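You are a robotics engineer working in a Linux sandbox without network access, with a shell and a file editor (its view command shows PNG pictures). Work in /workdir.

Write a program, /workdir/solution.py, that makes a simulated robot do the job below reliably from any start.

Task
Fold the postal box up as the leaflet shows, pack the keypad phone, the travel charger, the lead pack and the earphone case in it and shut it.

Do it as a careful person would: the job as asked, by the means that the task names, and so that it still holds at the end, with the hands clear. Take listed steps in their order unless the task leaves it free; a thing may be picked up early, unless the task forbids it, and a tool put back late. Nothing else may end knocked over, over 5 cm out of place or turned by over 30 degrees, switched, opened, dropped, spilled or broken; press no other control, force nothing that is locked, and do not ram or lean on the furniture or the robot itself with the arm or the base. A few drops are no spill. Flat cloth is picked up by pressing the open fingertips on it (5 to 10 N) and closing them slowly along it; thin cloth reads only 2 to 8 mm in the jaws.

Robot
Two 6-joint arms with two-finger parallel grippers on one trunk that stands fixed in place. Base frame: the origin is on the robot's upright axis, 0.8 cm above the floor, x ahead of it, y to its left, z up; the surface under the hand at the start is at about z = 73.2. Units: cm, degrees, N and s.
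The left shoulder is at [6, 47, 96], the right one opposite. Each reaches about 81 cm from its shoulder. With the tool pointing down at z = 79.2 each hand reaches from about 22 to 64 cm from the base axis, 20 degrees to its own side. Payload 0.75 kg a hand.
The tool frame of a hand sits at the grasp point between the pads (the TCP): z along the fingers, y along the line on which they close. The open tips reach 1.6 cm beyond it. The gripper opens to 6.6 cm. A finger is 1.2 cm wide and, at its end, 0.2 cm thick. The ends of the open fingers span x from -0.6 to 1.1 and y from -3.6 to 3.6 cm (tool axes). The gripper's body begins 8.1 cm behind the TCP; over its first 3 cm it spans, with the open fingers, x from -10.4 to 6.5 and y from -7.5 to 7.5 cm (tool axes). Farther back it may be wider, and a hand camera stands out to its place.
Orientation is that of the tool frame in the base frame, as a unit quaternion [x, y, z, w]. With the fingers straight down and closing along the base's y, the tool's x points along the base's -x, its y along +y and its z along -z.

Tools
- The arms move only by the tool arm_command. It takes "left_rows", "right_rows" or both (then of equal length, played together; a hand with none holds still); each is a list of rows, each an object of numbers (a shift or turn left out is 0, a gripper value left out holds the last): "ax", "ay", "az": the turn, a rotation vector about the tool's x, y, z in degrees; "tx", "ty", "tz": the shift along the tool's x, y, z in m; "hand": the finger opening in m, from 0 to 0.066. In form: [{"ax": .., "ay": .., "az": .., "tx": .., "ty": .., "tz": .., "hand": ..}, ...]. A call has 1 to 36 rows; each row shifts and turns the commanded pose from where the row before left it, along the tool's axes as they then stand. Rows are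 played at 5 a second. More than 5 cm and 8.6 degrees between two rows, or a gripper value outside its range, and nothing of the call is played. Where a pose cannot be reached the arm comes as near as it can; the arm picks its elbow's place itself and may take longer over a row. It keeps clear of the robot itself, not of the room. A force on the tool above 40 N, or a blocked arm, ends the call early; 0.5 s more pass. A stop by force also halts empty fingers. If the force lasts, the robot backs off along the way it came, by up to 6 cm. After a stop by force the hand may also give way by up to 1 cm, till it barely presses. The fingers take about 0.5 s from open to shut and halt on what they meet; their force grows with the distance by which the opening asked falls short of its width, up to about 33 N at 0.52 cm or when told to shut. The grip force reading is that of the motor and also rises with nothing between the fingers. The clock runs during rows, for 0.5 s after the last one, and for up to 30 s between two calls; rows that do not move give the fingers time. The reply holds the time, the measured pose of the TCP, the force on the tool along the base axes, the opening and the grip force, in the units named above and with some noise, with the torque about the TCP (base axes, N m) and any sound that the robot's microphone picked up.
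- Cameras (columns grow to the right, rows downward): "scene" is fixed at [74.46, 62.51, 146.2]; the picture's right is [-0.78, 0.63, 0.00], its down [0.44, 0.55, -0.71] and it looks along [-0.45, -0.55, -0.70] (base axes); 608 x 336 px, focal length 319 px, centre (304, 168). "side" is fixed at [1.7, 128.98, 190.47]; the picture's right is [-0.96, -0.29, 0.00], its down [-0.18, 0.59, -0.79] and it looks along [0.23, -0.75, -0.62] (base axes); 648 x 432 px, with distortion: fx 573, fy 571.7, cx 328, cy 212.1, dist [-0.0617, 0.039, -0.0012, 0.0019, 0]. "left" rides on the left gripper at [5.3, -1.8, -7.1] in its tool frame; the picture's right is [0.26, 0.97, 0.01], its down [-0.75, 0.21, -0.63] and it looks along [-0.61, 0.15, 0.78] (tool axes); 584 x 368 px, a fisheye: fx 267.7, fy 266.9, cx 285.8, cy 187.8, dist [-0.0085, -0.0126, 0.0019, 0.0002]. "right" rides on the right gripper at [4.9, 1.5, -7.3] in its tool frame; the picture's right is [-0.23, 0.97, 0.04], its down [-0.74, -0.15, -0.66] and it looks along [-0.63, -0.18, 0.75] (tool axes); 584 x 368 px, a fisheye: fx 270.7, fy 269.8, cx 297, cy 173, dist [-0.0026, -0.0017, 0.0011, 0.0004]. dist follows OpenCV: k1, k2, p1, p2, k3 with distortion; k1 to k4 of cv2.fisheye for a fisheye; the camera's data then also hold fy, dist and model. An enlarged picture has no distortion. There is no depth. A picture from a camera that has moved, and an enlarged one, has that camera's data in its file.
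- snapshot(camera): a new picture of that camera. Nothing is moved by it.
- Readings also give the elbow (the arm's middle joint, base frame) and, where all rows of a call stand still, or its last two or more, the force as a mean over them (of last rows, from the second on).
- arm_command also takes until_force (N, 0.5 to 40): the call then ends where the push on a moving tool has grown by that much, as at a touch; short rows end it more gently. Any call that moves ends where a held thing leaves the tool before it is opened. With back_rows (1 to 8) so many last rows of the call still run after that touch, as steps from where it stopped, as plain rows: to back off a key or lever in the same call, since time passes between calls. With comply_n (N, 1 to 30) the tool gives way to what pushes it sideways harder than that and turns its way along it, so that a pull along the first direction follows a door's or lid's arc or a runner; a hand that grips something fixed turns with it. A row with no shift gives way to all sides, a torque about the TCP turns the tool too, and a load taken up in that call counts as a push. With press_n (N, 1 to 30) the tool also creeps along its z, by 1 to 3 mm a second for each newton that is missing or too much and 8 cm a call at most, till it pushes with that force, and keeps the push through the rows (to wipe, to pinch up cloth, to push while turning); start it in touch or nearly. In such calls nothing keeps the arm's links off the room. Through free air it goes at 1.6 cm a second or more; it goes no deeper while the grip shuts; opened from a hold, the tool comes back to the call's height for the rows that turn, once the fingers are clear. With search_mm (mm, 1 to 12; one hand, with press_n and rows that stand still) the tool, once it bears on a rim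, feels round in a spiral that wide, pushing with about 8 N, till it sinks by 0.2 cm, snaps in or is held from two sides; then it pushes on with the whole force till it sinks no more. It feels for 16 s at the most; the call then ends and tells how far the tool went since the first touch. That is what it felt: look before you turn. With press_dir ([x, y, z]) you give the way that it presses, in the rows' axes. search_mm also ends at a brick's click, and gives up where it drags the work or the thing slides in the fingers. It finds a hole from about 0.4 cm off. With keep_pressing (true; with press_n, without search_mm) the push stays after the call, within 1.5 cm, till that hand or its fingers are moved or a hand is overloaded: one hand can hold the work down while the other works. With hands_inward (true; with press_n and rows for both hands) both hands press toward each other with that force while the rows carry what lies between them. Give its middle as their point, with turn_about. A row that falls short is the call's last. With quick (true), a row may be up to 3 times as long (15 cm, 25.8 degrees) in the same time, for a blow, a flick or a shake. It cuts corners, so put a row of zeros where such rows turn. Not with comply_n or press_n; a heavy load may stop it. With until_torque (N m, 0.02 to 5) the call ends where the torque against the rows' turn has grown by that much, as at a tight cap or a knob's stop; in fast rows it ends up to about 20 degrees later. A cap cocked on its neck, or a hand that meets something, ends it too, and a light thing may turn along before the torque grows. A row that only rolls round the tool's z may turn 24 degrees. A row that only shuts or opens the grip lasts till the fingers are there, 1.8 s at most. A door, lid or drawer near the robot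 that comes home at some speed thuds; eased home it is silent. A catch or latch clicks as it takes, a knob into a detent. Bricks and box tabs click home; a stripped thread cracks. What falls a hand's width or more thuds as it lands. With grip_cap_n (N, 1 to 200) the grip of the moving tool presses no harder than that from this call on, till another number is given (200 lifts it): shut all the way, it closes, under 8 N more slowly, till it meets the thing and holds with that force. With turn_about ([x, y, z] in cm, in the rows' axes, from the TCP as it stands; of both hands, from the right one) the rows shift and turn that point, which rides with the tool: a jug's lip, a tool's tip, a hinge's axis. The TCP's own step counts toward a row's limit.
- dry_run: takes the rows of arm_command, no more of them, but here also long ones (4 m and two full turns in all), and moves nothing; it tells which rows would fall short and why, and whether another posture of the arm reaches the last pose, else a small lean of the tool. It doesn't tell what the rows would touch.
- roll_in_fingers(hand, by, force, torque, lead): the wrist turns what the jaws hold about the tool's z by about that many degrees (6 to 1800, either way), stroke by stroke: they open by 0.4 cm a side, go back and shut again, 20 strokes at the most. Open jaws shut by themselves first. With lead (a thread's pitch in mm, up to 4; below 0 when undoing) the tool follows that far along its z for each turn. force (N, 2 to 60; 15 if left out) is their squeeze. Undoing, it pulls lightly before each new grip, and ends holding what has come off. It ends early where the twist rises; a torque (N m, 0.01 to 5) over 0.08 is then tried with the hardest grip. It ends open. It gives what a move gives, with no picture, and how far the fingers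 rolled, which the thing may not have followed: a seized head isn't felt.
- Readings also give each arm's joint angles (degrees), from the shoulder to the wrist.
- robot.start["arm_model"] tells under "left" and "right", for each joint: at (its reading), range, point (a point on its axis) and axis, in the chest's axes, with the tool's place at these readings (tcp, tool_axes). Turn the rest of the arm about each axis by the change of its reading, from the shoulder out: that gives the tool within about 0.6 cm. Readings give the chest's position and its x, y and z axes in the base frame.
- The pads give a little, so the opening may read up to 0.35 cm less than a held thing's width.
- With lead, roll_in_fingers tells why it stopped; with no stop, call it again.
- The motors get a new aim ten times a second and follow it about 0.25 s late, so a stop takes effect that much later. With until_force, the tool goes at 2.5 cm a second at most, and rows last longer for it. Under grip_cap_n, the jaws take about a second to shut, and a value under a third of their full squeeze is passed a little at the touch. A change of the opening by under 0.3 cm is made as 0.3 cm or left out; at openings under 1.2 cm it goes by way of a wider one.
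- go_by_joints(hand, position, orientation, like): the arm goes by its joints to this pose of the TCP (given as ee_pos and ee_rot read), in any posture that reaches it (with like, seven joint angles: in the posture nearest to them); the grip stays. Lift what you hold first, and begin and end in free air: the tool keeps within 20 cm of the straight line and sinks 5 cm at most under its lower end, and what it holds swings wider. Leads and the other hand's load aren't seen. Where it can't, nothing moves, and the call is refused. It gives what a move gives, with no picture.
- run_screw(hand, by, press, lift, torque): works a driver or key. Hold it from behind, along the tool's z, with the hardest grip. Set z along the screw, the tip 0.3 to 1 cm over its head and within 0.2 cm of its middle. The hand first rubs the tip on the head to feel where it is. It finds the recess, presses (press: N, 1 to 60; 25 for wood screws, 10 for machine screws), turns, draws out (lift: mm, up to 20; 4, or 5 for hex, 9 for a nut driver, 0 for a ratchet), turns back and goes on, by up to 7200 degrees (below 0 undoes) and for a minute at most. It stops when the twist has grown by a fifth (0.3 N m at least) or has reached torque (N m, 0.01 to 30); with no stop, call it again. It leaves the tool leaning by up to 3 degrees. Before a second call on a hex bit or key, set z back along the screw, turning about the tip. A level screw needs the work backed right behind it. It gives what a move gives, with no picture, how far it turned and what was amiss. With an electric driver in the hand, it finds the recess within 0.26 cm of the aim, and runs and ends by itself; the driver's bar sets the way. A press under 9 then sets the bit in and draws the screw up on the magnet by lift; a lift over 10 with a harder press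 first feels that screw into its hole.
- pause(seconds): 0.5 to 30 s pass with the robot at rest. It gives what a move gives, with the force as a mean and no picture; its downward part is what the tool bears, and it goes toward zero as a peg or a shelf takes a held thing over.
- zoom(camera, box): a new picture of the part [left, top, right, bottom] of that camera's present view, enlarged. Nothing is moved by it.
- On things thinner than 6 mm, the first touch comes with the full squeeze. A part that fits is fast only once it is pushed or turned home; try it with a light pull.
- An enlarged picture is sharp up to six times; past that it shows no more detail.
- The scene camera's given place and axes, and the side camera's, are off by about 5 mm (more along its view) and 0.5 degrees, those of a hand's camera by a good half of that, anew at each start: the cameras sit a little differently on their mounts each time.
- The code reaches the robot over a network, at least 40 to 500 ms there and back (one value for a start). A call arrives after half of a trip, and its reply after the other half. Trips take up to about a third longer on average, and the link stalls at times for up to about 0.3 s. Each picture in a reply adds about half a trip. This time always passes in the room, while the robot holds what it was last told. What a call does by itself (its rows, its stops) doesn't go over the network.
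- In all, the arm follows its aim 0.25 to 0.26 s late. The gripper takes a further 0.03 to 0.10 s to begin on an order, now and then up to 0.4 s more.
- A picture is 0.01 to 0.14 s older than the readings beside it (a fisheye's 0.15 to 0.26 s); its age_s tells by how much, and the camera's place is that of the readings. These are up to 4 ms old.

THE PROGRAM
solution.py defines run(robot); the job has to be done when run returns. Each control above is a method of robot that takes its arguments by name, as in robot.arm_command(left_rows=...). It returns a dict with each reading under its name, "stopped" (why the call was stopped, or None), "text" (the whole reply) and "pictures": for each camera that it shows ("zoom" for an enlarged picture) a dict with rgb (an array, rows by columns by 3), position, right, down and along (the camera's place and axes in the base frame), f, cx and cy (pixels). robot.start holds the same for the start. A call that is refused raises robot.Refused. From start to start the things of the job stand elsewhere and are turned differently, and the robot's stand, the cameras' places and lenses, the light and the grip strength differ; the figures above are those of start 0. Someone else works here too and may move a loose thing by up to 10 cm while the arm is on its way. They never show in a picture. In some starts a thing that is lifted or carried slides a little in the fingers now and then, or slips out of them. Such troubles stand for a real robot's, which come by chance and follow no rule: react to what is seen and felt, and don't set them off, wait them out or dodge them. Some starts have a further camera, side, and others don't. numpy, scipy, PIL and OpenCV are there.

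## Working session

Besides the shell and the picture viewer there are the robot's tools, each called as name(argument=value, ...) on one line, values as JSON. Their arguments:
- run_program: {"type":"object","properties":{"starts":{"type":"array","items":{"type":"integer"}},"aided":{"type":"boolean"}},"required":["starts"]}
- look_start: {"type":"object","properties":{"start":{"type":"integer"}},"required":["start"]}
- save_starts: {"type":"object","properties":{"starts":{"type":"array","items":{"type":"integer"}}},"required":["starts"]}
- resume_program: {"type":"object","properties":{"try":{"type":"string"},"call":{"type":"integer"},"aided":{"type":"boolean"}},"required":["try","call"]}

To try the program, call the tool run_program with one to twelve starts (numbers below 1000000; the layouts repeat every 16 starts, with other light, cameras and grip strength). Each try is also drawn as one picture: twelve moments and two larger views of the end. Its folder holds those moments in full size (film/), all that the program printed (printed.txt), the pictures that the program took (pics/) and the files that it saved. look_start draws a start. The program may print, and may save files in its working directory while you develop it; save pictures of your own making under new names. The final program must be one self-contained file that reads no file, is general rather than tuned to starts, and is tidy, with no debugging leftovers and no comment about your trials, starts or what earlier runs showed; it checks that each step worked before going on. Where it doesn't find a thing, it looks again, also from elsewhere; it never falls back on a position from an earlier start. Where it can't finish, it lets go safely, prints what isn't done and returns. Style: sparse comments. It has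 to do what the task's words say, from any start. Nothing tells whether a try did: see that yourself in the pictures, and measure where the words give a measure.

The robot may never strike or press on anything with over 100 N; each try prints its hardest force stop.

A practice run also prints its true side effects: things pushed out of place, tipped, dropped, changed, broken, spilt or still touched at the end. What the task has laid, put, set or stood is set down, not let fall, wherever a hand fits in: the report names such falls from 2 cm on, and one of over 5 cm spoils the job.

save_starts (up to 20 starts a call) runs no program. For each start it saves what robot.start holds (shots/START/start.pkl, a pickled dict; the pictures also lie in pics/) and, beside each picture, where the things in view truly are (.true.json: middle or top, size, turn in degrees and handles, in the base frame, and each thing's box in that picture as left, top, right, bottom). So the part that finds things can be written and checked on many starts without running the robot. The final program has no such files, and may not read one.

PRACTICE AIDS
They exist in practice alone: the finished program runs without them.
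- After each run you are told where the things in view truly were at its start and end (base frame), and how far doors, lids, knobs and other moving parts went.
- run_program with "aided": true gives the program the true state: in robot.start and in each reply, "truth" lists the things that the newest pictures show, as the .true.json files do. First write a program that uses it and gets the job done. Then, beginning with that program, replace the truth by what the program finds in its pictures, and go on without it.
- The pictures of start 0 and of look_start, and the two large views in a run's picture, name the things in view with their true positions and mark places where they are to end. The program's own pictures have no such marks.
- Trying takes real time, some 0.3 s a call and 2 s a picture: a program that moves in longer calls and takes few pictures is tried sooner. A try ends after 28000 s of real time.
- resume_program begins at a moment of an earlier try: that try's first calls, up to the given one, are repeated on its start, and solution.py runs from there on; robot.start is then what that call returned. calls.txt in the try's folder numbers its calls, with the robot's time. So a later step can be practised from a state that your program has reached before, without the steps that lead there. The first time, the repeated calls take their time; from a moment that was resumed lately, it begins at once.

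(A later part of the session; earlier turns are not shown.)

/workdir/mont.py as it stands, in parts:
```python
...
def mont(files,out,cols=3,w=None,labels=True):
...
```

run_program(starts=[1206,1207,1208,1209,1210,1211,1212,1213])

```text
start 1206: the program ran to its end; ended at 1514 s after 947 calls; force stops 0; side effects: none; picture: runs/104_start1206/film.png
truly, at the start (base frame, cm): postal box middle [42.6, 4.8, 75.0], turned -170.0 degrees; keypad phone middle [28.9, 32.0, 75.7], turned 128.0 degrees; postal box inside top [42.6, 4.6, 75.1], turned -170.0 degrees; travel charger middle [50.0, 32.9, 75.8], turned 174.0 degrees; lead pack middle [46.4, -41.3, 75.8], turned -123.0 degrees; earphone case middle [38.7, -36.0, 75.8], turned -59.0 degrees; postal box right back ear middle [31.0, -8.4, 75.0], turned to 0.0 degrees (shut 90.0, open 0.0); postal box right front ear middle [27.2, 13.6, 75.0], turned to -0.0 degrees (shut 90.0, open 0.0); postal box right lid wing middle [33.9, -19.1, 75.0], turned to 0.0 degrees (shut 90.0, open 0.0); postal box front wall middle [40.7, 15.7, 75.0], turned to -0.0 degrees (shut 90.0, open 0.0); postal box wall top middle [40.2, 18.5, 75.0], turned to -0.0 degrees (shut 90.0, open 0.0); postal box inner wall middle [39.7, 21.2, 75.0], turned to -0.0 degrees (shut 90.0, open 0.0); postal box back wall middle [44.4, -6.2, 75.0], turned to -0.0 degrees (shut 90.0, open 0.0); postal box right side middle [29.1, 2.5, 75.0], turned to 0.0 degrees (shut 90.0, open 0.0); postal box lid middle [46.2, -16.6, 75.0], turned to 0.0 degrees (shut 90.0, open 0.0); postal box lid flap middle [48.0, -26.6, 75.0], turned to 0.0 degrees (shut 90.0, open 0.0)
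truly, at the end (base frame, cm): postal box middle [44.9, -8.1, 75.0], turned 150.0 degrees; keypad phone middle [45.6, -13.1, 76.0], turned -120.0 degrees; lead pack middle [50.5, -8.1, 76.1], turned 59.0 degrees; earphone case middle [38.1, -8.5, 76.1], turned -30.0 degrees; postal box back wall middle [40.5, -15.6, 77.4], turned to 87.8 degrees (shut 90.0, open 0.0); postal box lid middle [44.6, -8.7, 79.6], turned to 94.5 degrees (shut 90.0, open 0.0); postal box left lid wing middle [53.9, -13.8, 77.6], turned to 92.0 degrees (shut 90.0, open 0.0); postal box left side middle [54.6, -13.7, 77.4], turned to 90.1 degrees (shut 90.0, open 0.0); postal box right lid wing middle [35.5, -3.0, 77.6], turned to 89.8 degrees (shut 90.0, open 0.0); postal box right side middle [35.3, -2.4, 77.4], turned to 89.6 degrees (shut 90.0, open 0.0); postal box right front ear middle [42.0, 3.3, 77.5], turned to 89.6 degrees (shut 90.0, open 0.0); postal box wall top middle [49.2, -0.9, 79.9], turned to 80.1 degrees (shut 90.0, open 0.0); postal box lid flap middle [48.7, -1.6, 77.2], turned to 85.3 degrees (shut 90.0, open 0.0); postal box inner wall middle [49.0, -1.2, 77.6], turned to 99.0 degrees (shut 90.0, open 0.0); postal box front wall middle [49.3, -0.6, 77.4], turned to 89.5 degrees (shut 90.0, open 0.0); label carton middle [70.2, 52.3, 80.1], turned -64.0 degrees
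truly, parts that move: postal box right back ear turns from 90 (shut) to 0 (open) degrees: 0 at the start, -77.7 to 170.2 on the way, 89.7 at the end; postal box right front ear turns from 90 (shut) to 0 (open) degrees: -0 at the start, -77.7 to 172 on the way, 89.6 at the end; postal box right lid wing turns from 90 (shut) to 0 (open) degrees: 0 at the start, 0 to 167 on the way, 89.8 at the end; postal box front wall turns from 90 (shut) to 0 (open) degrees: -0 at the start, -0 to 91 on the way, 89.5 at the end; postal box wall top turns from 90 (shut) to 0 (open) degrees: -0 at the start, -0 to 98.8 on the way, 80.1 at the end; postal box inner wall turns from 90 (shut) to 0 (open) degrees: -0 at the start, -0 to 111.4 on the way, 99 at the end; postal box back wall turns from 90 (shut) to 0 (open) degrees: -0 at the start, -0.1 to 90.6 on the way, 87.8 at the end; postal box right side turns from 90 (shut) to 0 (open) degrees: 0 at the start, 0 to 160.8 on the way, 89.6 at the end

start 1207: the program ran to its end; ended at 1946 s after 1190 calls; force stops 0; side effects: none; picture: runs/104_start1207/film.png
truly, at the start (base frame, cm): postal box middle [40.8, -4.3, 74.8], turned 177.0 degrees; keypad phone middle [38.4, 22.9, 75.4], turned -122.0 degrees; postal box inside top [40.8, -4.5, 74.9], turned 177.0 degrees; travel charger middle [61.0, 7.6, 75.7], turned 135.0 degrees; lead pack middle [33.0, -45.4, 75.6], turned -12.0 degrees; earphone case middle [49.0, -43.4, 75.6], turned 149.0 degrees; postal box right front ear middle [27.8, 7.7, 74.8], turned to -0.0 degrees (shut 90.0, open 0.0); postal box front wall middle [41.4, 6.8, 74.8], turned to -0.0 degrees (shut 90.0, open 0.0); postal box wall top middle [41.6, 9.6, 74.8], turned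 to -0.0 degrees (shut 90.0, open 0.0); postal box inner wall middle [41.7, 12.3, 74.8], turned to -0.0 degrees (shut 90.0, open 0.0); postal box lid flap middle [39.0, -36.2, 74.8], turned to 0.0 degrees (shut 90.0, open 0.0); postal box lid middle [39.5, -26.0, 74.8], turned to 0.0 degrees (shut 90.0, open 0.0); postal box right side middle [27.2, -3.6, 74.8], turned to 0.0 degrees (shut 90.0, open 0.0); postal box left lid wing middle [52.1, -27.1, 74.8], turned to 0.0 degrees (shut 90.0, open 0.0); postal box right lid wing middle [26.9, -25.6, 74.8], turned to 0.0 degrees (shut 90.0, open 0.0); postal box back wall middle [40.2, -15.4, 74.8], turned to -0.0 degrees (shut 90.0, open 0.0)
truly, at the end (base frame, cm): postal box middle [44.6, -7.8, 74.8], turned 164.0 degrees; travel charger middle [40.3, -3.0, 76.0], turned 74.0 degrees; lead pack middle [49.2, -6.3, 75.9], turned 75.0 degrees; postal box back wall middle [42.2, -16.2, 77.2], turned to 87.6 degrees (shut 90.0, open 0.0); postal box left back ear middle [50.4, -18.2, 77.2], turned to 89.4 degrees (shut 90.0, open 0.0); postal box lid middle [44.4, -8.5, 79.3], turned to 94.7 degrees (shut 90.0, open 0.0); postal box right lid wing middle [34.3, -5.3, 77.4], turned to 93.0 degrees (shut 90.0, open 0.0); postal box right side middle [33.9, -4.7, 77.2], turned to 89.7 degrees (shut 90.0, open 0.0); postal box left lid wing middle [54.8, -11.3, 77.4], turned to 87.9 degrees (shut 90.0, open 0.0); postal box left side middle [55.3, -10.9, 77.2], turned to 89.6 degrees (shut 90.0, open 0.0); postal box wall top middle [46.9, 0.2, 79.7], turned to 80.4 degrees (shut 90.0, open 0.0); postal box lid flap middle [46.7, -0.6, 77.0], turned to 85.0 degrees (shut 90.0, open 0.0); postal box inner wall middle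 [46.8, -0.2, 77.4], turned to 98.7 degrees (shut 90.0, open 0.0); postal box front wall middle [47.0, 0.5, 77.2], turned to 89.5 degrees (shut 90.0, open 0.0)
truly, parts that move: postal box right front ear turns from 90 (shut) to 0 (open) degrees: -0 at the start, -78.9 to 169 on the way, 89.6 at the end; postal box front wall turns from 90 (shut) to 0 (open) degrees: -0 at the start, -0 to 90.9 on the way, 89.5 at the end; postal box wall top turns from 90 (shut) to 0 (open) degrees: -0 at the start, -0.6 to 98.4 on the way, 80.4 at the end; postal box inner wall turns from 90 (shut) to 0 (open) degrees: -0 at the start, -0.4 to 110.6 on the way, 98.7 at the end; postal box lid flap turns from 90 (shut) to 0 (open) degrees: 0 at the start, 0 to 125.2 on the way, 85 at the end; postal box lid turns from 90 (shut) to 0 (open) degrees: 0 at the start, -0.4 to 94.8 on the way, 94.7 at the end; postal box right side turns from 90 (shut) to 0 (open) degrees: 0 at the start, 0 to 161.1 on the way, 89.7 at the end; postal box left lid wing turns from 90 (shut) to 0 (open) degrees: 0 at the start, 0 to 167.2 on the way, 87.9 at the end
trying again: the earphone case is not in the jaws
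trying again: the travel charger has moved
trying again: the travel charger has moved

start 1208: the program ran to its end; ended at 1688 s after 1145 calls; force stops 0; side effects: none; picture: runs/104_start1208/film.png
truly, at the start (base frame, cm): postal box middle [45.3, -1.3, 74.0], turned 169.0 degrees; keypad phone middle [45.4, 33.3, 74.7], turned -114.0 degrees; postal box inside top [45.3, -1.5, 74.1], turned 169.0 degrees; travel charger middle [44.2, -48.2, 75.0], turned 9.0 degrees; lead pack middle [31.8, -44.2, 74.9], turned -13.0 degrees; earphone case middle [62.4, 26.5, 74.9], turned 24.0 degrees; postal box lid middle [41.2, -22.6, 74.0], turned to 0.0 degrees (shut 90.0, open 0.0); postal box back wall middle [43.2, -12.2, 74.0], turned to -0.0 degrees (shut 90.0, open 0.0); postal box right lid wing middle [28.7, -20.5, 74.0], turned to 0.0 degrees (shut 90.0, open 0.0); postal box lid flap middle [39.2, -32.6, 74.0], turned to 0.0 degrees (shut 90.0, open 0.0); postal box left lid wing middle [53.5, -25.4, 74.0], turned to 0.0 degrees (shut 90.0, open 0.0); postal box right back ear middle [29.9, -9.6, 74.0], turned to 0.0 degrees (shut 90.0, open 0.0); postal box left back ear middle [56.6, -14.8, 74.0], turned to 0.0 degrees (shut 90.0, open 0.0); postal box right front ear middle [34.1, 12.3, 74.0], turned to -0.0 degrees (shut 90.0, open 0.0); postal box right side middle [31.9, 1.3, 74.0], turned to 0.0 degrees (shut 90.0, open 0.0); postal box left side middle [58.7, -3.9, 74.0], turned to 0.0 degrees (shut 90.0, open 0.0)
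truly, at the end (base frame, cm): postal box middle [45.3, -7.3, 74.0], turned 12.0 degrees; keypad phone middle [40.9, -3.9, 75.0], turned -78.0 degrees; postal box inside top [45.3, -7.1, 74.1], turned 12.0 degrees; travel charger middle [51.6, -9.2, 75.3], turned 104.0 degrees; lead pack middle [41.9, -10.9, 75.2], turned -78.0 degrees; earphone case middle [50.2, -1.8, 75.2], turned 13.0 degrees; postal box left front ear middle [39.1, -17.2, 76.4], turned to 89.6 degrees (shut 90.0, open 0.0); postal box wall top middle [47.1, -15.4, 78.9], turned to 79.7 degrees (shut 90.0, open 0.0); postal box front wall middle [47.2, -15.8, 76.4], turned to 89.5 degrees (shut 90.0, open 0.0); postal box inner wall middle [47.0, -15.1, 76.6], turned to 99.3 degrees (shut 90.0, open 0.0); postal box lid flap middle [46.9, -14.6, 76.2], turned to 85.1 degrees (shut 90.0, open 0.0); postal box left side middle [34.4, -9.7, 76.4], turned to 89.6 degrees (shut 90.0, open 0.0); postal box left lid wing middle [34.8, -9.1, 76.6], turned to 89.2 degrees (shut 90.0, open 0.0); postal box lid middle [45.2, -6.6, 78.5], turned to 94.7 degrees (shut 90.0, open 0.0); postal box left back ear middle [35.3, -0.9, 76.4], turned to 89.6 degrees (shut 90.0, open 0.0); postal box back wall middle [43.5, 1.3, 76.4], turned to 87.6 degrees (shut 90.0, open 0.0)
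truly, parts that move: postal box lid turns from 90 (shut) to 0 (open) degrees: 0 at the start, -0.4 to 94.7 on the way, 94.7 at the end; postal box back wall turns from 90 (shut) to 0 (open) degrees: -0 at the start, -0.8 to 90.5 on the way, 87.6 at the end; postal box right lid wing turns from 90 (shut) to 0 (open) degrees: 0 at the start, 0 to 166.6 on the way, 87.9 at the end; postal box lid flap turns from 90 (shut) to 0 (open) degrees: 0 at the start, 0 to 120.6 on the way, 85.1 at the end; postal box left lid wing turns from 90 (shut) to 0 (open) degrees: 0 at the start, 0 to 167.5 on the way, 89.2 at the end; postal box right back ear turns from 90 (shut) to 0 (open) degrees: 0 at the start, -78.5 to 170.9 on the way, 89.5 at the end; postal box left back ear turns from 90 (shut) to 0 (open) degrees: 0 at the start, -78.7 to 170.1 on the way, 89.6 at the end; postal box right front ear turns from 90 (shut) to 0 (open) degrees: -0 at the start, -78.5 to 169.6 on the way, 89.6 at the end

start 1209: the program ran to its end; ended at 1989 s after 1248 calls; force stops 0; side effects: none; picture: runs/104_start1209/film.png
truly, at the start (base frame, cm): postal box middle [32.4, 2.6, 74.9], turned -164.0 degrees; keypad phone middle [37.2, -42.5, 75.6], turned -108.0 degrees; postal box inside top [32.5, 2.4, 75.1], turned -164.0 degrees; travel charger middle [55.5, -36.1, 75.8], turned 128.0 degrees; lead pack middle [26.9, 40.3, 75.9], turned -109.0 degrees; earphone case middle [42.4, 24.5, 75.8], turned 56.0 degrees; postal box lid middle [38.5, -18.3, 74.9], turned to 0.0 degrees (shut 90.0, open 0.0); postal box lid flap middle [41.3, -28.1, 74.9], turned to 0.0 degrees (shut 90.0, open 0.0); postal box right lid wing middle [26.5, -22.1, 74.9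], turned to 0.0 degrees (shut 90.0, open 0.0); postal box back wall middle [35.5, -8.1, 74.9], turned to -0.0 degrees (shut 90.0, open 0.0); postal box front wall middle [29.3, 13.2, 74.9], turned to -0.0 degrees (shut 90.0, open 0.0); postal box wall top middle [28.6, 15.9, 74.9], turned to -0.0 degrees (shut 90.0, open 0.0); postal box inner wall middle [27.8, 18.6, 74.9], turned to -0.0 degrees (shut 90.0, open 0.0); postal box left lid wing middle [50.7, -15.1, 74.9], turned to 0.0 degrees (shut 90.0, open 0.0); postal box right back ear middle [22.4, -11.9, 74.9], turned to 0.0 degrees (shut 90.0, open 0.0); postal box left front ear middle [42.4, 17.1, 74.9], turned to -0.0 degrees (shut 90.0, open 0.0)
truly, at the end (base frame, cm): postal box middle [35.7, 2.4, 74.9], turned 175.0 degrees; keypad phone middle [38.9, -2.1, 75.9], turned 85.0 degrees; postal box inside top [35.6, 2.3, 75.1], turned 175.0 degrees; travel charger middle [30.8, 6.1, 76.1], turned 85.0 degrees; lead pack middle [40.1, 4.9, 76.2], turned -95.0 degrees; postal box wall top middle [36.4, 10.8, 79.9], turned to 80.1 degrees (shut 90.0, open 0.0); postal box front wall middle [36.4, 11.1, 77.4], turned to 89.5 degrees (shut 90.0, open 0.0); postal box inner wall middle [36.4, 10.4, 77.6], turned to 98.9 degrees (shut 90.0, open 0.0); postal box lid flap middle [36.3, 9.9, 77.2], turned to 85.8 degrees (shut 90.0, open 0.0); postal box back wall middle [34.9, -6.3, 77.4], turned to 88.1 degrees (shut 90.0, open 0.0); postal box right back ear middle [26.5, -5.1, 77.4], turned to 89.9 degrees (shut 90.0, open 0.0); postal box left back ear middle [43.3, -6.6, 77.4], turned to 89.5 degrees (shut 90.0, open 0.0); postal box right side middle [24.5, 3.5, 77.4], turned to 89.6 degrees (shut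 90.0, open 0.0); postal box lid middle [35.6, 1.8, 79.5], turned to 94.1 degrees (shut 90.0, open 0.0); postal box right lid wing middle [25.1, 3.0, 77.6], turned to 93.9 degrees (shut 90.0, open 0.0); postal box left lid wing middle [46.1, 1.1, 77.6], turned to 94.3 degrees (shut 90.0, open 0.0)
truly, parts that move: postal box lid turns from 90 (shut) to 0 (open) degrees: 0 at the start, -0.3 to 94.1 on the way, 94.1 at the end; postal box lid flap turns from 90 (shut) to 0 (open) degrees: 0 at the start, 0 to 129.5 on the way, 85.8 at the end; postal box right lid wing turns from 90 (shut) to 0 (open) degrees: 0 at the start, 0 to 170.8 on the way, 93.9 at the end; postal box back wall turns from 90 (shut) to 0 (open) degrees: -0 at the start, -1 to 90.6 on the way, 88.1 at the end; postal box front wall turns from 90 (shut) to 0 (open) degrees: -0 at the start, -0 to 91 on the way, 89.5 at the end; postal box wall top turns from 90 (shut) to 0 (open) degrees: -0 at the start, -0.3 to 97.9 on the way, 80.1 at the end; postal box inner wall turns from 90 (shut) to 0 (open) degrees: -0 at the start, -0.3 to 105.9 on the way, 98.9 at the end; postal box left lid wing turns from 90 (shut) to 0 (open) degrees: 0 at the start, 0 to 171.5 on the way, 94.3 at the end
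trying again: the wing- does not come up
trying again: the flap does not come up

start 1210: the program ran to its end; ended at 1544 s after 974 calls; force stops 0; side effects: none; picture: runs/104_start1210/film.png
truly, at the start (base frame, cm): postal box middle [41.3, 9.3, 73.8], turned -175.0 degrees; keypad phone middle [30.0, 34.4, 74.4], turned 60.0 degrees; postal box inside top [41.3, 9.1, 73.9], turned -175.0 degrees; travel charger middle [53.8, -35.7, 74.7], turned 140.0 degrees; lead pack middle [40.4, -37.0, 74.7], turned 15.0 degrees; earphone case middle [43.9, 41.1, 74.7], turned -177.0 degrees; postal box lid middle [43.0, -12.4, 73.8], turned to 0.0 degrees (shut 90.0, open 0.0); postal box lid flap middle [43.9, -22.5, 73.8], turned to 0.0 degrees (shut 90.0, open 0.0); postal box right lid wing middle [30.5, -13.7, 73.8], turned to 0.0 degrees (shut 90.0, open 0.0); postal box back wall middle [42.2, -1.8, 73.8], turned to -0.0 degrees (shut 90.0, open 0.0); postal box right back ear middle [28.6, -2.9, 73.8], turned to 0.0 degrees (shut 90.0, open 0.0); postal box left lid wing middle [55.6, -11.7, 73.8], turned to 0.0 degrees (shut 90.0, open 0.0); postal box right front ear middle [26.8, 19.4, 73.8], turned to -0.0 degrees (shut 90.0, open 0.0); postal box front wall middle [40.4, 20.4, 73.8], turned to -0.0 degrees (shut 90.0, open 0.0); postal box right side middle [27.7, 8.2, 73.8], turned to 0.0 degrees (shut 90.0, open 0.0); postal box left back ear middle [55.7, -0.7, 73.8], turned to 0.0 degrees (shut 90.0, open 0.0)
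truly, at the end (base frame, cm): postal box middle [40.5, -2.9, 73.8], turned 177.0 degrees; keypad phone middle [44.1, -7.7, 74.7], turned -93.0 degrees; travel charger middle [35.8, 0.5, 75.0], turned -94.0 degrees; lead pack middle [44.5, -0.5, 75.0], turned -93.0 degrees; postal box right back ear middle [31.7, -10.8, 76.2], turned to 89.7 degrees (shut 90.0, open 0.0); postal box back wall middle [40.1, -11.6, 76.2], turned to 87.8 degrees (shut 90.0, open 0.0); postal box right front ear middle [32.8, 5.9, 76.3], turned to 89.6 degrees (shut 90.0, open 0.0); postal box wall top middle [41.0, 5.4, 78.7], turned to 79.6 degrees (shut 90.0, open 0.0); postal box front wall middle [41.0, 5.8, 76.2], turned to 89.5 degrees (shut 90.0, open 0.0); postal box inner wall middle [41.0, 5.1, 76.4], turned to 99.4 degrees (shut 90.0, open 0.0); postal box lid flap middle [41.0, 4.6, 76.0], turned to 85.3 degrees (shut 90.0, open 0.0); postal box lid middle [40.5, -3.6, 78.3], turned to 94.5 degrees (shut 90.0, open 0.0); postal box right lid wing middle [29.9, -2.8, 76.4], turned to 93.1 degrees (shut 90.0, open 0.0); postal box right side middle [29.4, -2.3, 76.2], turned to 89.6 degrees (shut 90.0, open 0.0); postal box left lid wing middle [51.2, -3.9, 76.4], turned to 91.2 degrees (shut 90.0, open 0.0); postal box left side middle [51.7, -3.5, 76.2], turned to 90.2 degrees (shut 90.0, open 0.0)
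truly, parts that move: postal box lid turns from 90 (shut) to 0 (open) degrees: 0 at the start, -0.4 to 94.5 on the way, 94.5 at the end; postal box lid flap turns from 90 (shut) to 0 (open) degrees: 0 at the start, 0 to 124.2 on the way, 85.3 at the end; postal box right lid wing turns from 90 (shut) to 0 (open) degrees: 0 at the start, 0 to 168.7 on the way, 93.1 at the end; postal box back wall turns from 90 (shut) to 0 (open) degrees: -0 at the start, -0.3 to 90.5 on the way, 87.8 at the end; postal box right back ear turns from 90 (shut) to 0 (open) degrees: 0 at the start, -77.8 to 171 on the way, 89.7 at the end; postal box left lid wing turns from 90 (shut) to 0 (open) degrees: 0 at the start, 0 to 172 on the way, 91.2 at the end; postal box right front ear turns from 90 (shut) to 0 (open) degrees: -0 at the start, -77.9 to 171.8 on the way, 89.6 at the end; postal box front wall turns from 90 (shut) to 0 (open) degrees: -0 at the start, -0 to 90.9 on the way, 89.5 at the end

start 1211: the program ran to its end; ended at 1425 s after 975 calls; force stops 0; side effects: none; picture: runs/104_start1211/film.png
truly, at the start (base frame, cm): postal box middle [37.9, -7.6, 74.4], turned 158.0 degrees; keypad phone middle [38.1, 38.3, 75.1], turned 170.0 degrees; postal box inside top [37.8, -7.7, 74.6], turned 158.0 degrees; travel charger middle [52.7, -32.0, 75.4], turned -142.0 degrees; lead pack middle [38.7, -49.0, 75.2], turned -4.0 degrees; earphone case middle [62.9, 24.4, 75.4], turned -156.0 degrees; postal box inner wall middle [44.2, 7.8, 74.4], turned to -0.0 degrees (shut 90.0, open 0.0); postal box back wall middle [33.6, -17.9, 74.4], turned to -0.0 degrees (shut 90.0, open 0.0); postal box wall top middle [43.2, 5.3, 74.4], turned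 to -0.0 degrees (shut 90.0, open 0.0); postal box right front ear middle [29.6, 8.0, 74.4], turned to -0.0 degrees (shut 90.0, open 0.0); postal box front wall middle [42.1, 2.7, 74.4], turned to -0.0 degrees (shut 90.0, open 0.0); postal box left back ear middle [46.2, -23.0, 74.4], turned to 0.0 degrees (shut 90.0, open 0.0); postal box lid middle [29.6, -27.7, 74.4], turned to 0.0 degrees (shut 90.0, open 0.0); postal box left side middle [50.5, -12.7, 74.4], turned to 0.0 degrees (shut 90.0, open 0.0); postal box left lid wing middle [41.2, -32.8, 74.4], turned to 0.0 degrees (shut 90.0, open 0.0); postal box right back ear middle [21.1, -12.7, 74.4], turned to 0.0 degrees (shut 90.0, open 0.0)
truly, at the end (base frame, cm): postal box middle [44.2, -6.6, 74.4], turned 166.0 degrees; keypad phone middle [46.9, -11.5, 75.4], turned 76.0 degrees; lead pack middle [48.9, -5.1, 75.5], turned 76.0 degrees; postal box back wall middle [42.0, -15.0, 76.9], turned to 88.4 degrees (shut 90.0, open 0.0); postal box left back ear middle [50.3, -16.7, 76.9], turned to 89.5 degrees (shut 90.0, open 0.0); postal box lid middle [44.0, -7.2, 79.0], turned to 93.9 degrees (shut 90.0, open 0.0); postal box right lid wing middle [33.8, -4.3, 77.1], turned to 92.7 degrees (shut 90.0, open 0.0); postal box right side middle [33.4, -3.8, 76.9], turned to 89.5 degrees (shut 90.0, open 0.0); postal box left lid wing middle [54.5, -9.6, 77.1], turned to 89.9 degrees (shut 90.0, open 0.0); postal box left side middle [55.0, -9.3, 76.9], turned to 90.0 degrees (shut 90.0, open 0.0); postal box wall top middle [46.2, 1.5, 79.4], turned to 79.9 degrees (shut 90.0, open 0.0); postal box front wall middle [46.3, 1.9, 76.9], turned to 89.5 degrees (shut 90.0, open 0.0); postal box inner wall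 middle [46.1, 1.2, 77.1], turned to 99.1 degrees (shut 90.0, open 0.0); postal box lid flap middle [46.0, 0.8, 76.7], turned to 86.0 degrees (shut 90.0, open 0.0)
truly, parts that move: postal box inner wall turns from 90 (shut) to 0 (open) degrees: -0 at the start, -0 to 111.2 on the way, 99.1 at the end; postal box back wall turns from 90 (shut) to 0 (open) degrees: -0 at the start, -0.1 to 90.5 on the way, 88.4 at the end; postal box wall top turns from 90 (shut) to 0 (open) degrees: -0 at the start, -0 to 98.4 on the way, 79.9 at the end; postal box right front ear turns from 90 (shut) to 0 (open) degrees: -0 at the start, -72.1 to 168.7 on the way, 89.6 at the end; postal box front wall turns from 90 (shut) to 0 (open) degrees: -0 at the start, -0 to 91.1 on the way, 89.5 at the end; postal box left back ear turns from 90 (shut) to 0 (open) degrees: 0 at the start, -78.9 to 170.7 on the way, 89.5 at the end; postal box lid turns from 90 (shut) to 0 (open) degrees: 0 at the start, -0.4 to 93.9 on the way, 93.9 at the end; postal box left side turns from 90 (shut) to 0 (open) degrees: 0 at the start, 0 to 161.5 on the way, 90 at the end

start 1212: the program ran to its end; ended at 1751 s after 1157 calls; force stops 0; side effects: none; picture: runs/104_start1212/film.png
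truly, at the start (base frame, cm): postal box middle [42.2, -2.1, 73.6], turned -176.0 degrees; keypad phone middle [43.6, 25.2, 74.2], turned 86.0 degrees; postal box inside top [42.2, -2.2, 73.7], turned -176.0 degrees; travel charger middle [47.7, -45.6, 74.5], turned 55.0 degrees; lead pack middle [63.3, 21.8, 74.5], turned -115.0 degrees; earphone case middle [59.1, -34.2, 74.4], turned -70.0 degrees; postal box right front ear middle [27.9, 8.3, 73.6], turned to -0.0 degrees (shut 90.0, open 0.0); postal box front wall middle [41.5, 9.0, 73.6], turned to -0.0 degrees (shut 90.0, open 0.0); postal box wall top middle [41.3, 11.8, 73.6], turned to -0.0 degrees (shut 90.0, open 0.0); postal box inner wall middle [41.2, 14.6, 73.6], turned to -0.0 degrees (shut 90.0, open 0.0); postal box right side middle [28.6, -2.9, 73.6], turned to 0.0 degrees (shut 90.0, open 0.0); postal box right lid wing middle [31.0, -24.8, 73.6], turned to 0.0 degrees (shut 90.0, open 0.0); postal box lid middle [43.5, -23.7, 73.6], turned to 0.0 degrees (shut 90.0, open 0.0); postal box right back ear middle [29.3, -13.9, 73.6], turned to 0.0 degrees (shut 90.0, open 0.0); postal box back wall middle [42.9, -13.2, 73.6], turned to -0.0 degrees (shut 90.0, open 0.0); postal box left front ear middle [55.1, 10.0, 73.6], turned to -0.0 degrees (shut 90.0, open 0.0)
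truly, at the end (base frame, cm): postal box middle [40.6, 1.6, 73.6], turned -175.0 degrees; keypad phone middle [44.7, -1.9, 74.5], turned -82.0 degrees; postal box inside top [40.6, 1.4, 73.7], turned -175.0 degrees; travel charger middle [35.1, 4.5, 74.8], turned 96.0 degrees; lead pack middle [44.6, 5.1, 74.8], turned -83.0 degrees; earphone case middle [34.8, -2.7, 74.7], turned 6.0 degrees; postal box wall top middle [39.8, 9.9, 78.5], turned to 80.1 degrees (shut 90.0, open 0.0); postal box front wall middle [39.8, 10.2, 76.0], turned to 89.5 degrees (shut 90.0, open 0.0); postal box inner wall middle [39.8, 9.5, 76.2], turned to 99.0 degrees (shut 90.0, open 0.0); postal box lid flap middle [39.9, 9.1, 76.0], turned to 85.8 degrees (shut 90.0, open 0.0); postal box right back ear middle [33.0, -7.5, 76.0], turned to 89.4 degrees (shut 90.0, open 0.0); postal box back wall middle [41.4, -7.2, 76.0], turned to 87.5 degrees (shut 90.0, open 0.0); postal box left back ear middle [49.7, -6.0, 76.0], turned to 89.5 degrees (shut 90.0, open 0.0); postal box lid middle [40.6, 0.9, 78.2], turned to 94.0 degrees (shut 90.0, open 0.0); postal box right side middle [29.4, 0.5, 76.0], turned to 89.6 degrees (shut 90.0, open 0.0); postal box right lid wing middle [29.9, 0.1, 76.3], turned to 89.0 degrees (shut 90.0, open 0.0)
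truly, parts that move: postal box right front ear turns from 90 (shut) to 0 (open) degrees: -0 at the start, -78.9 to 170.3 on the way, 89.6 at the end; postal box front wall turns from 90 (shut) to 0 (open) degrees: -0 at the start, -0 to 90.8 on the way, 89.5 at the end; postal box wall top turns from 90 (shut) to 0 (open) degrees: -0 at the start, -0 to 97.4 on the way, 80.1 at the end; postal box inner wall turns from 90 (shut) to 0 (open) degrees: -0 at the start, -0.3 to 110.9 on the way, 99 at the end; postal box right side turns from 90 (shut) to 0 (open) degrees: 0 at the start, 0 to 161.1 on the way, 89.6 at the end; postal box right lid wing turns from 90 (shut) to 0 (open) degrees: 0 at the start, 0 to 166.5 on the way, 89 at the end; postal box lid turns from 90 (shut) to 0 (open) degrees: 0 at the start, -0.3 to 94 on the way, 94 at the end; postal box right back ear turns from 90 (shut) to 0 (open) degrees: 0 at the start, -78.8 to 171.7 on the way, 89.4 at the end
trying again: the flap does not come up

start 1213: the program ran to its end; ended at 1462 s after 973 calls; force stops 0; side effects: none; picture: runs/104_start1213/film.png
truly, at the start (base frame, cm): postal box middle [38.6, -0.5, 73.7], turned 170.0 degrees; keypad phone middle [32.9, 32.8, 74.4], turned -156.0 degrees; postal box inside top [38.6, -0.7, 73.9], turned 170.0 degrees; travel charger middle [53.8, -32.4, 74.6], turned -40.0 degrees; lead pack middle [43.9, 28.9, 74.5], turned -20.0 degrees; earphone case middle [35.8, -41.4, 74.7], turned 174.0 degrees; postal box right front ear middle [27.1, 12.9, 73.7], turned to -0.0 degrees (shut 90.0, open 0.0); postal box front wall middle [40.5, 10.5, 73.7], turned to -0.0 degrees (shut 90.0, open 0.0); postal box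 wall top middle [41.0, 13.2, 73.7], turned to -0.0 degrees (shut 90.0, open 0.0); postal box inner wall middle [41.4, 15.9, 73.7], turned to -0.0 degrees (shut 90.0, open 0.0); postal box right side middle [25.2, 1.8, 73.7], turned to 0.0 degrees (shut 90.0, open 0.0); postal box lid middle [35.0, -21.9, 73.7], turned to 0.0 degrees (shut 90.0, open 0.0); postal box back wall middle [36.8, -11.5, 73.7], turned to -0.0 degrees (shut 90.0, open 0.0); postal box left lid wing middle [47.4, -24.3, 73.7], turned to 0.0 degrees (shut 90.0, open 0.0); postal box lid flap middle [33.3, -31.9, 73.7], turned to 0.0 degrees (shut 90.0, open 0.0); postal box right lid wing middle [22.5, -20.1, 73.7], turned to 0.0 degrees (shut 90.0, open 0.0)
truly, at the end (base frame, cm): postal box middle [38.8, 1.8, 73.7], turned -175.0 degrees; keypad phone middle [43.2, -2.0, 74.7], turned 97.0 degrees; postal box inside top [38.8, 1.6, 73.9], turned -175.0 degrees; travel charger middle [33.2, 4.5, 74.9], turned 95.0 degrees; lead pack middle [42.9, 5.0, 74.8], turned 96.0 degrees; earphone case middle [33.2, -2.8, 75.0], turned -175.0 degrees; postal box wall top middle [38.0, 10.1, 78.7], turned to 80.2 degrees (shut 90.0, open 0.0); postal box front wall middle [38.0, 10.4, 76.2], turned to 89.5 degrees (shut 90.0, open 0.0); postal box inner wall middle [38.1, 9.7, 76.4], turned to 98.9 degrees (shut 90.0, open 0.0); postal box lid flap middle [38.1, 9.3, 76.6], turned to 87.0 degrees (shut 90.0, open 0.0); postal box right back ear middle [31.1, -7.3, 76.2], turned to 89.4 degrees (shut 90.0, open 0.0); postal box left front ear middle [46.2, 10.8, 76.1], turned to 89.6 degrees (shut 90.0, open 0.0); postal box back wall middle [39.6, -7.0, 76.2], turned to 87.4 degrees (shut 90.0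, open 0.0); postal box left back ear middle [47.9, -5.8, 76.1], turned to 89.5 degrees (shut 90.0, open 0.0); postal box lid middle [38.8, 1.0, 78.6], turned to 92.7 degrees (shut 90.0, open 0.0); postal box right side middle [27.7, 0.8, 76.2], turned to 89.5 degrees (shut 90.0, open 0.0)
truly, parts that move: postal box right front ear turns from 90 (shut) to 0 (open) degrees: -0 at the start, -78.9 to 172 on the way, 89.6 at the end; postal box front wall turns from 90 (shut) to 0 (open) degrees: -0 at the start, -0 to 90.9 on the way, 89.5 at the end; postal box wall top turns from 90 (shut) to 0 (open) degrees: -0 at the start, -0.3 to 98.5 on the way, 80.2 at the end; postal box inner wall turns from 90 (shut) to 0 (open) degrees: -0 at the start, -0.5 to 110.8 on the way, 98.9 at the end; postal box right side turns from 90 (shut) to 0 (open) degrees: 0 at the start, 0 to 161.4 on the way, 89.5 at the end; postal box lid turns from 90 (shut) to 0 (open) degrees: 0 at the start, -0.4 to 92.7 on the way, 92.7 at the end; postal box back wall turns from 90 (shut) to 0 (open) degrees: -0 at the start, -0.5 to 90.5 on the way, 87.4 at the end; postal box left lid wing turns from 90 (shut) to 0 (open) degrees: 0 at the start, 0 to 172 on the way, 90 at the end
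```

```bash
cd /workdir; ls runs/104_start1207/pics | grep png | tail -50 | tr '\n' ' '; echo; ls runs/104_start1207/pics | wc -l; cat mont.py
```

```text
851_right.png 856_zoom.png 857_zoom.png 858_left.png 859_right.png 868_zoom.png 869_zoom.png 870_left.png 871_right.png 880_zoom.png 881_zoom.png 882_left.png 883_right.png 893_zoom.png 894_zoom.png 895_left.png 896_right.png 914_zoom.png 915_zoom.png 916_left.png 917_right.png 919_right.png 924_right.png 942_zoom.png 943_zoom.png 944_left.png 945_right.png 947_right.png 951_right.png 963_zoom.png 964_zoom.png 965_left.png 966_right.png 972_zoom.png 973_zoom.png 974_left.png 975_right.png 977_right.png 978_scene.png 979_side.png 980_left.png 981_right.png 983_right.png 986_scene.png 987_side.png 988_left.png 989_right.png 991_left.png 993_left.png 997_left.png 
780
import sys
from PIL import Image, ImageDraw
def mont(files,out,cols=3,w=None,labels=True):
    ims=[Image.open(f).convert('RGB') for f in files]
    if w: ims=[i.resize((w,int(i.height*w/i.width)),Image.LANCZOS) for i in ims]
    W=max(i.width for i in ims);H=max(i.height for i in ims)
    rows=(len(ims)+cols-1)//cols
    m=Image.new('RGB',(W*cols,H*rows))
    d=ImageDraw.Draw(m)
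    for k,i in enumerate(ims):
        m.paste(i,(W*(k%cols),H*(k//cols)))
        if labels: d.text((W*(k%cols)+3,H*(k//cols)+3),files[k].split('/')[-1],fill=(255,255,0))
    m.save(out)
if __name__=='__main__':
    mont(sys.argv[4:],sys.argv[1],int(sys.argv[2]),int(sys.argv[3]) or None)
```

```bash
cd /workdir; cat > endcheck.py <<'E'
import sys,glob,os
from mont import mont
out=sys.argv[1]; files=[]
for d in sys.argv[2:]:
    ps=sorted(glob.glob(d+'/pics/*.png'),key=lambda f:int(os.path.basename(f).split('_')[0]))
    hand=[('left' in os.path.basename(p) or 'right' in os.path.basename(p)) for p in ps]
    num=[int(os.path.basename(p).split('_')[0]) for p in ps]
    # last run of >=4 single hand pictures followed by a zoom
    k=[i for i in range(4,len(ps)-1) if all(hand[i-2:i+1]) and 'zoom' in ps[i+1] and num[i]-num[i-1]>1 and num[i-1]-num[i-2]>1][-1]
    zs=[p for p in ps if 'zoom' in p]
    files+=[ps[k],ps[k+1],zs[-1],ps[-1]]
mont(files,out,4,400)
E
python3 endcheck.py /tmp/e1.png runs/104_start120[6-9]; python3 endcheck.py /tmp/e2.png runs/104_start121[0-3]
```

```text
(no output)
```

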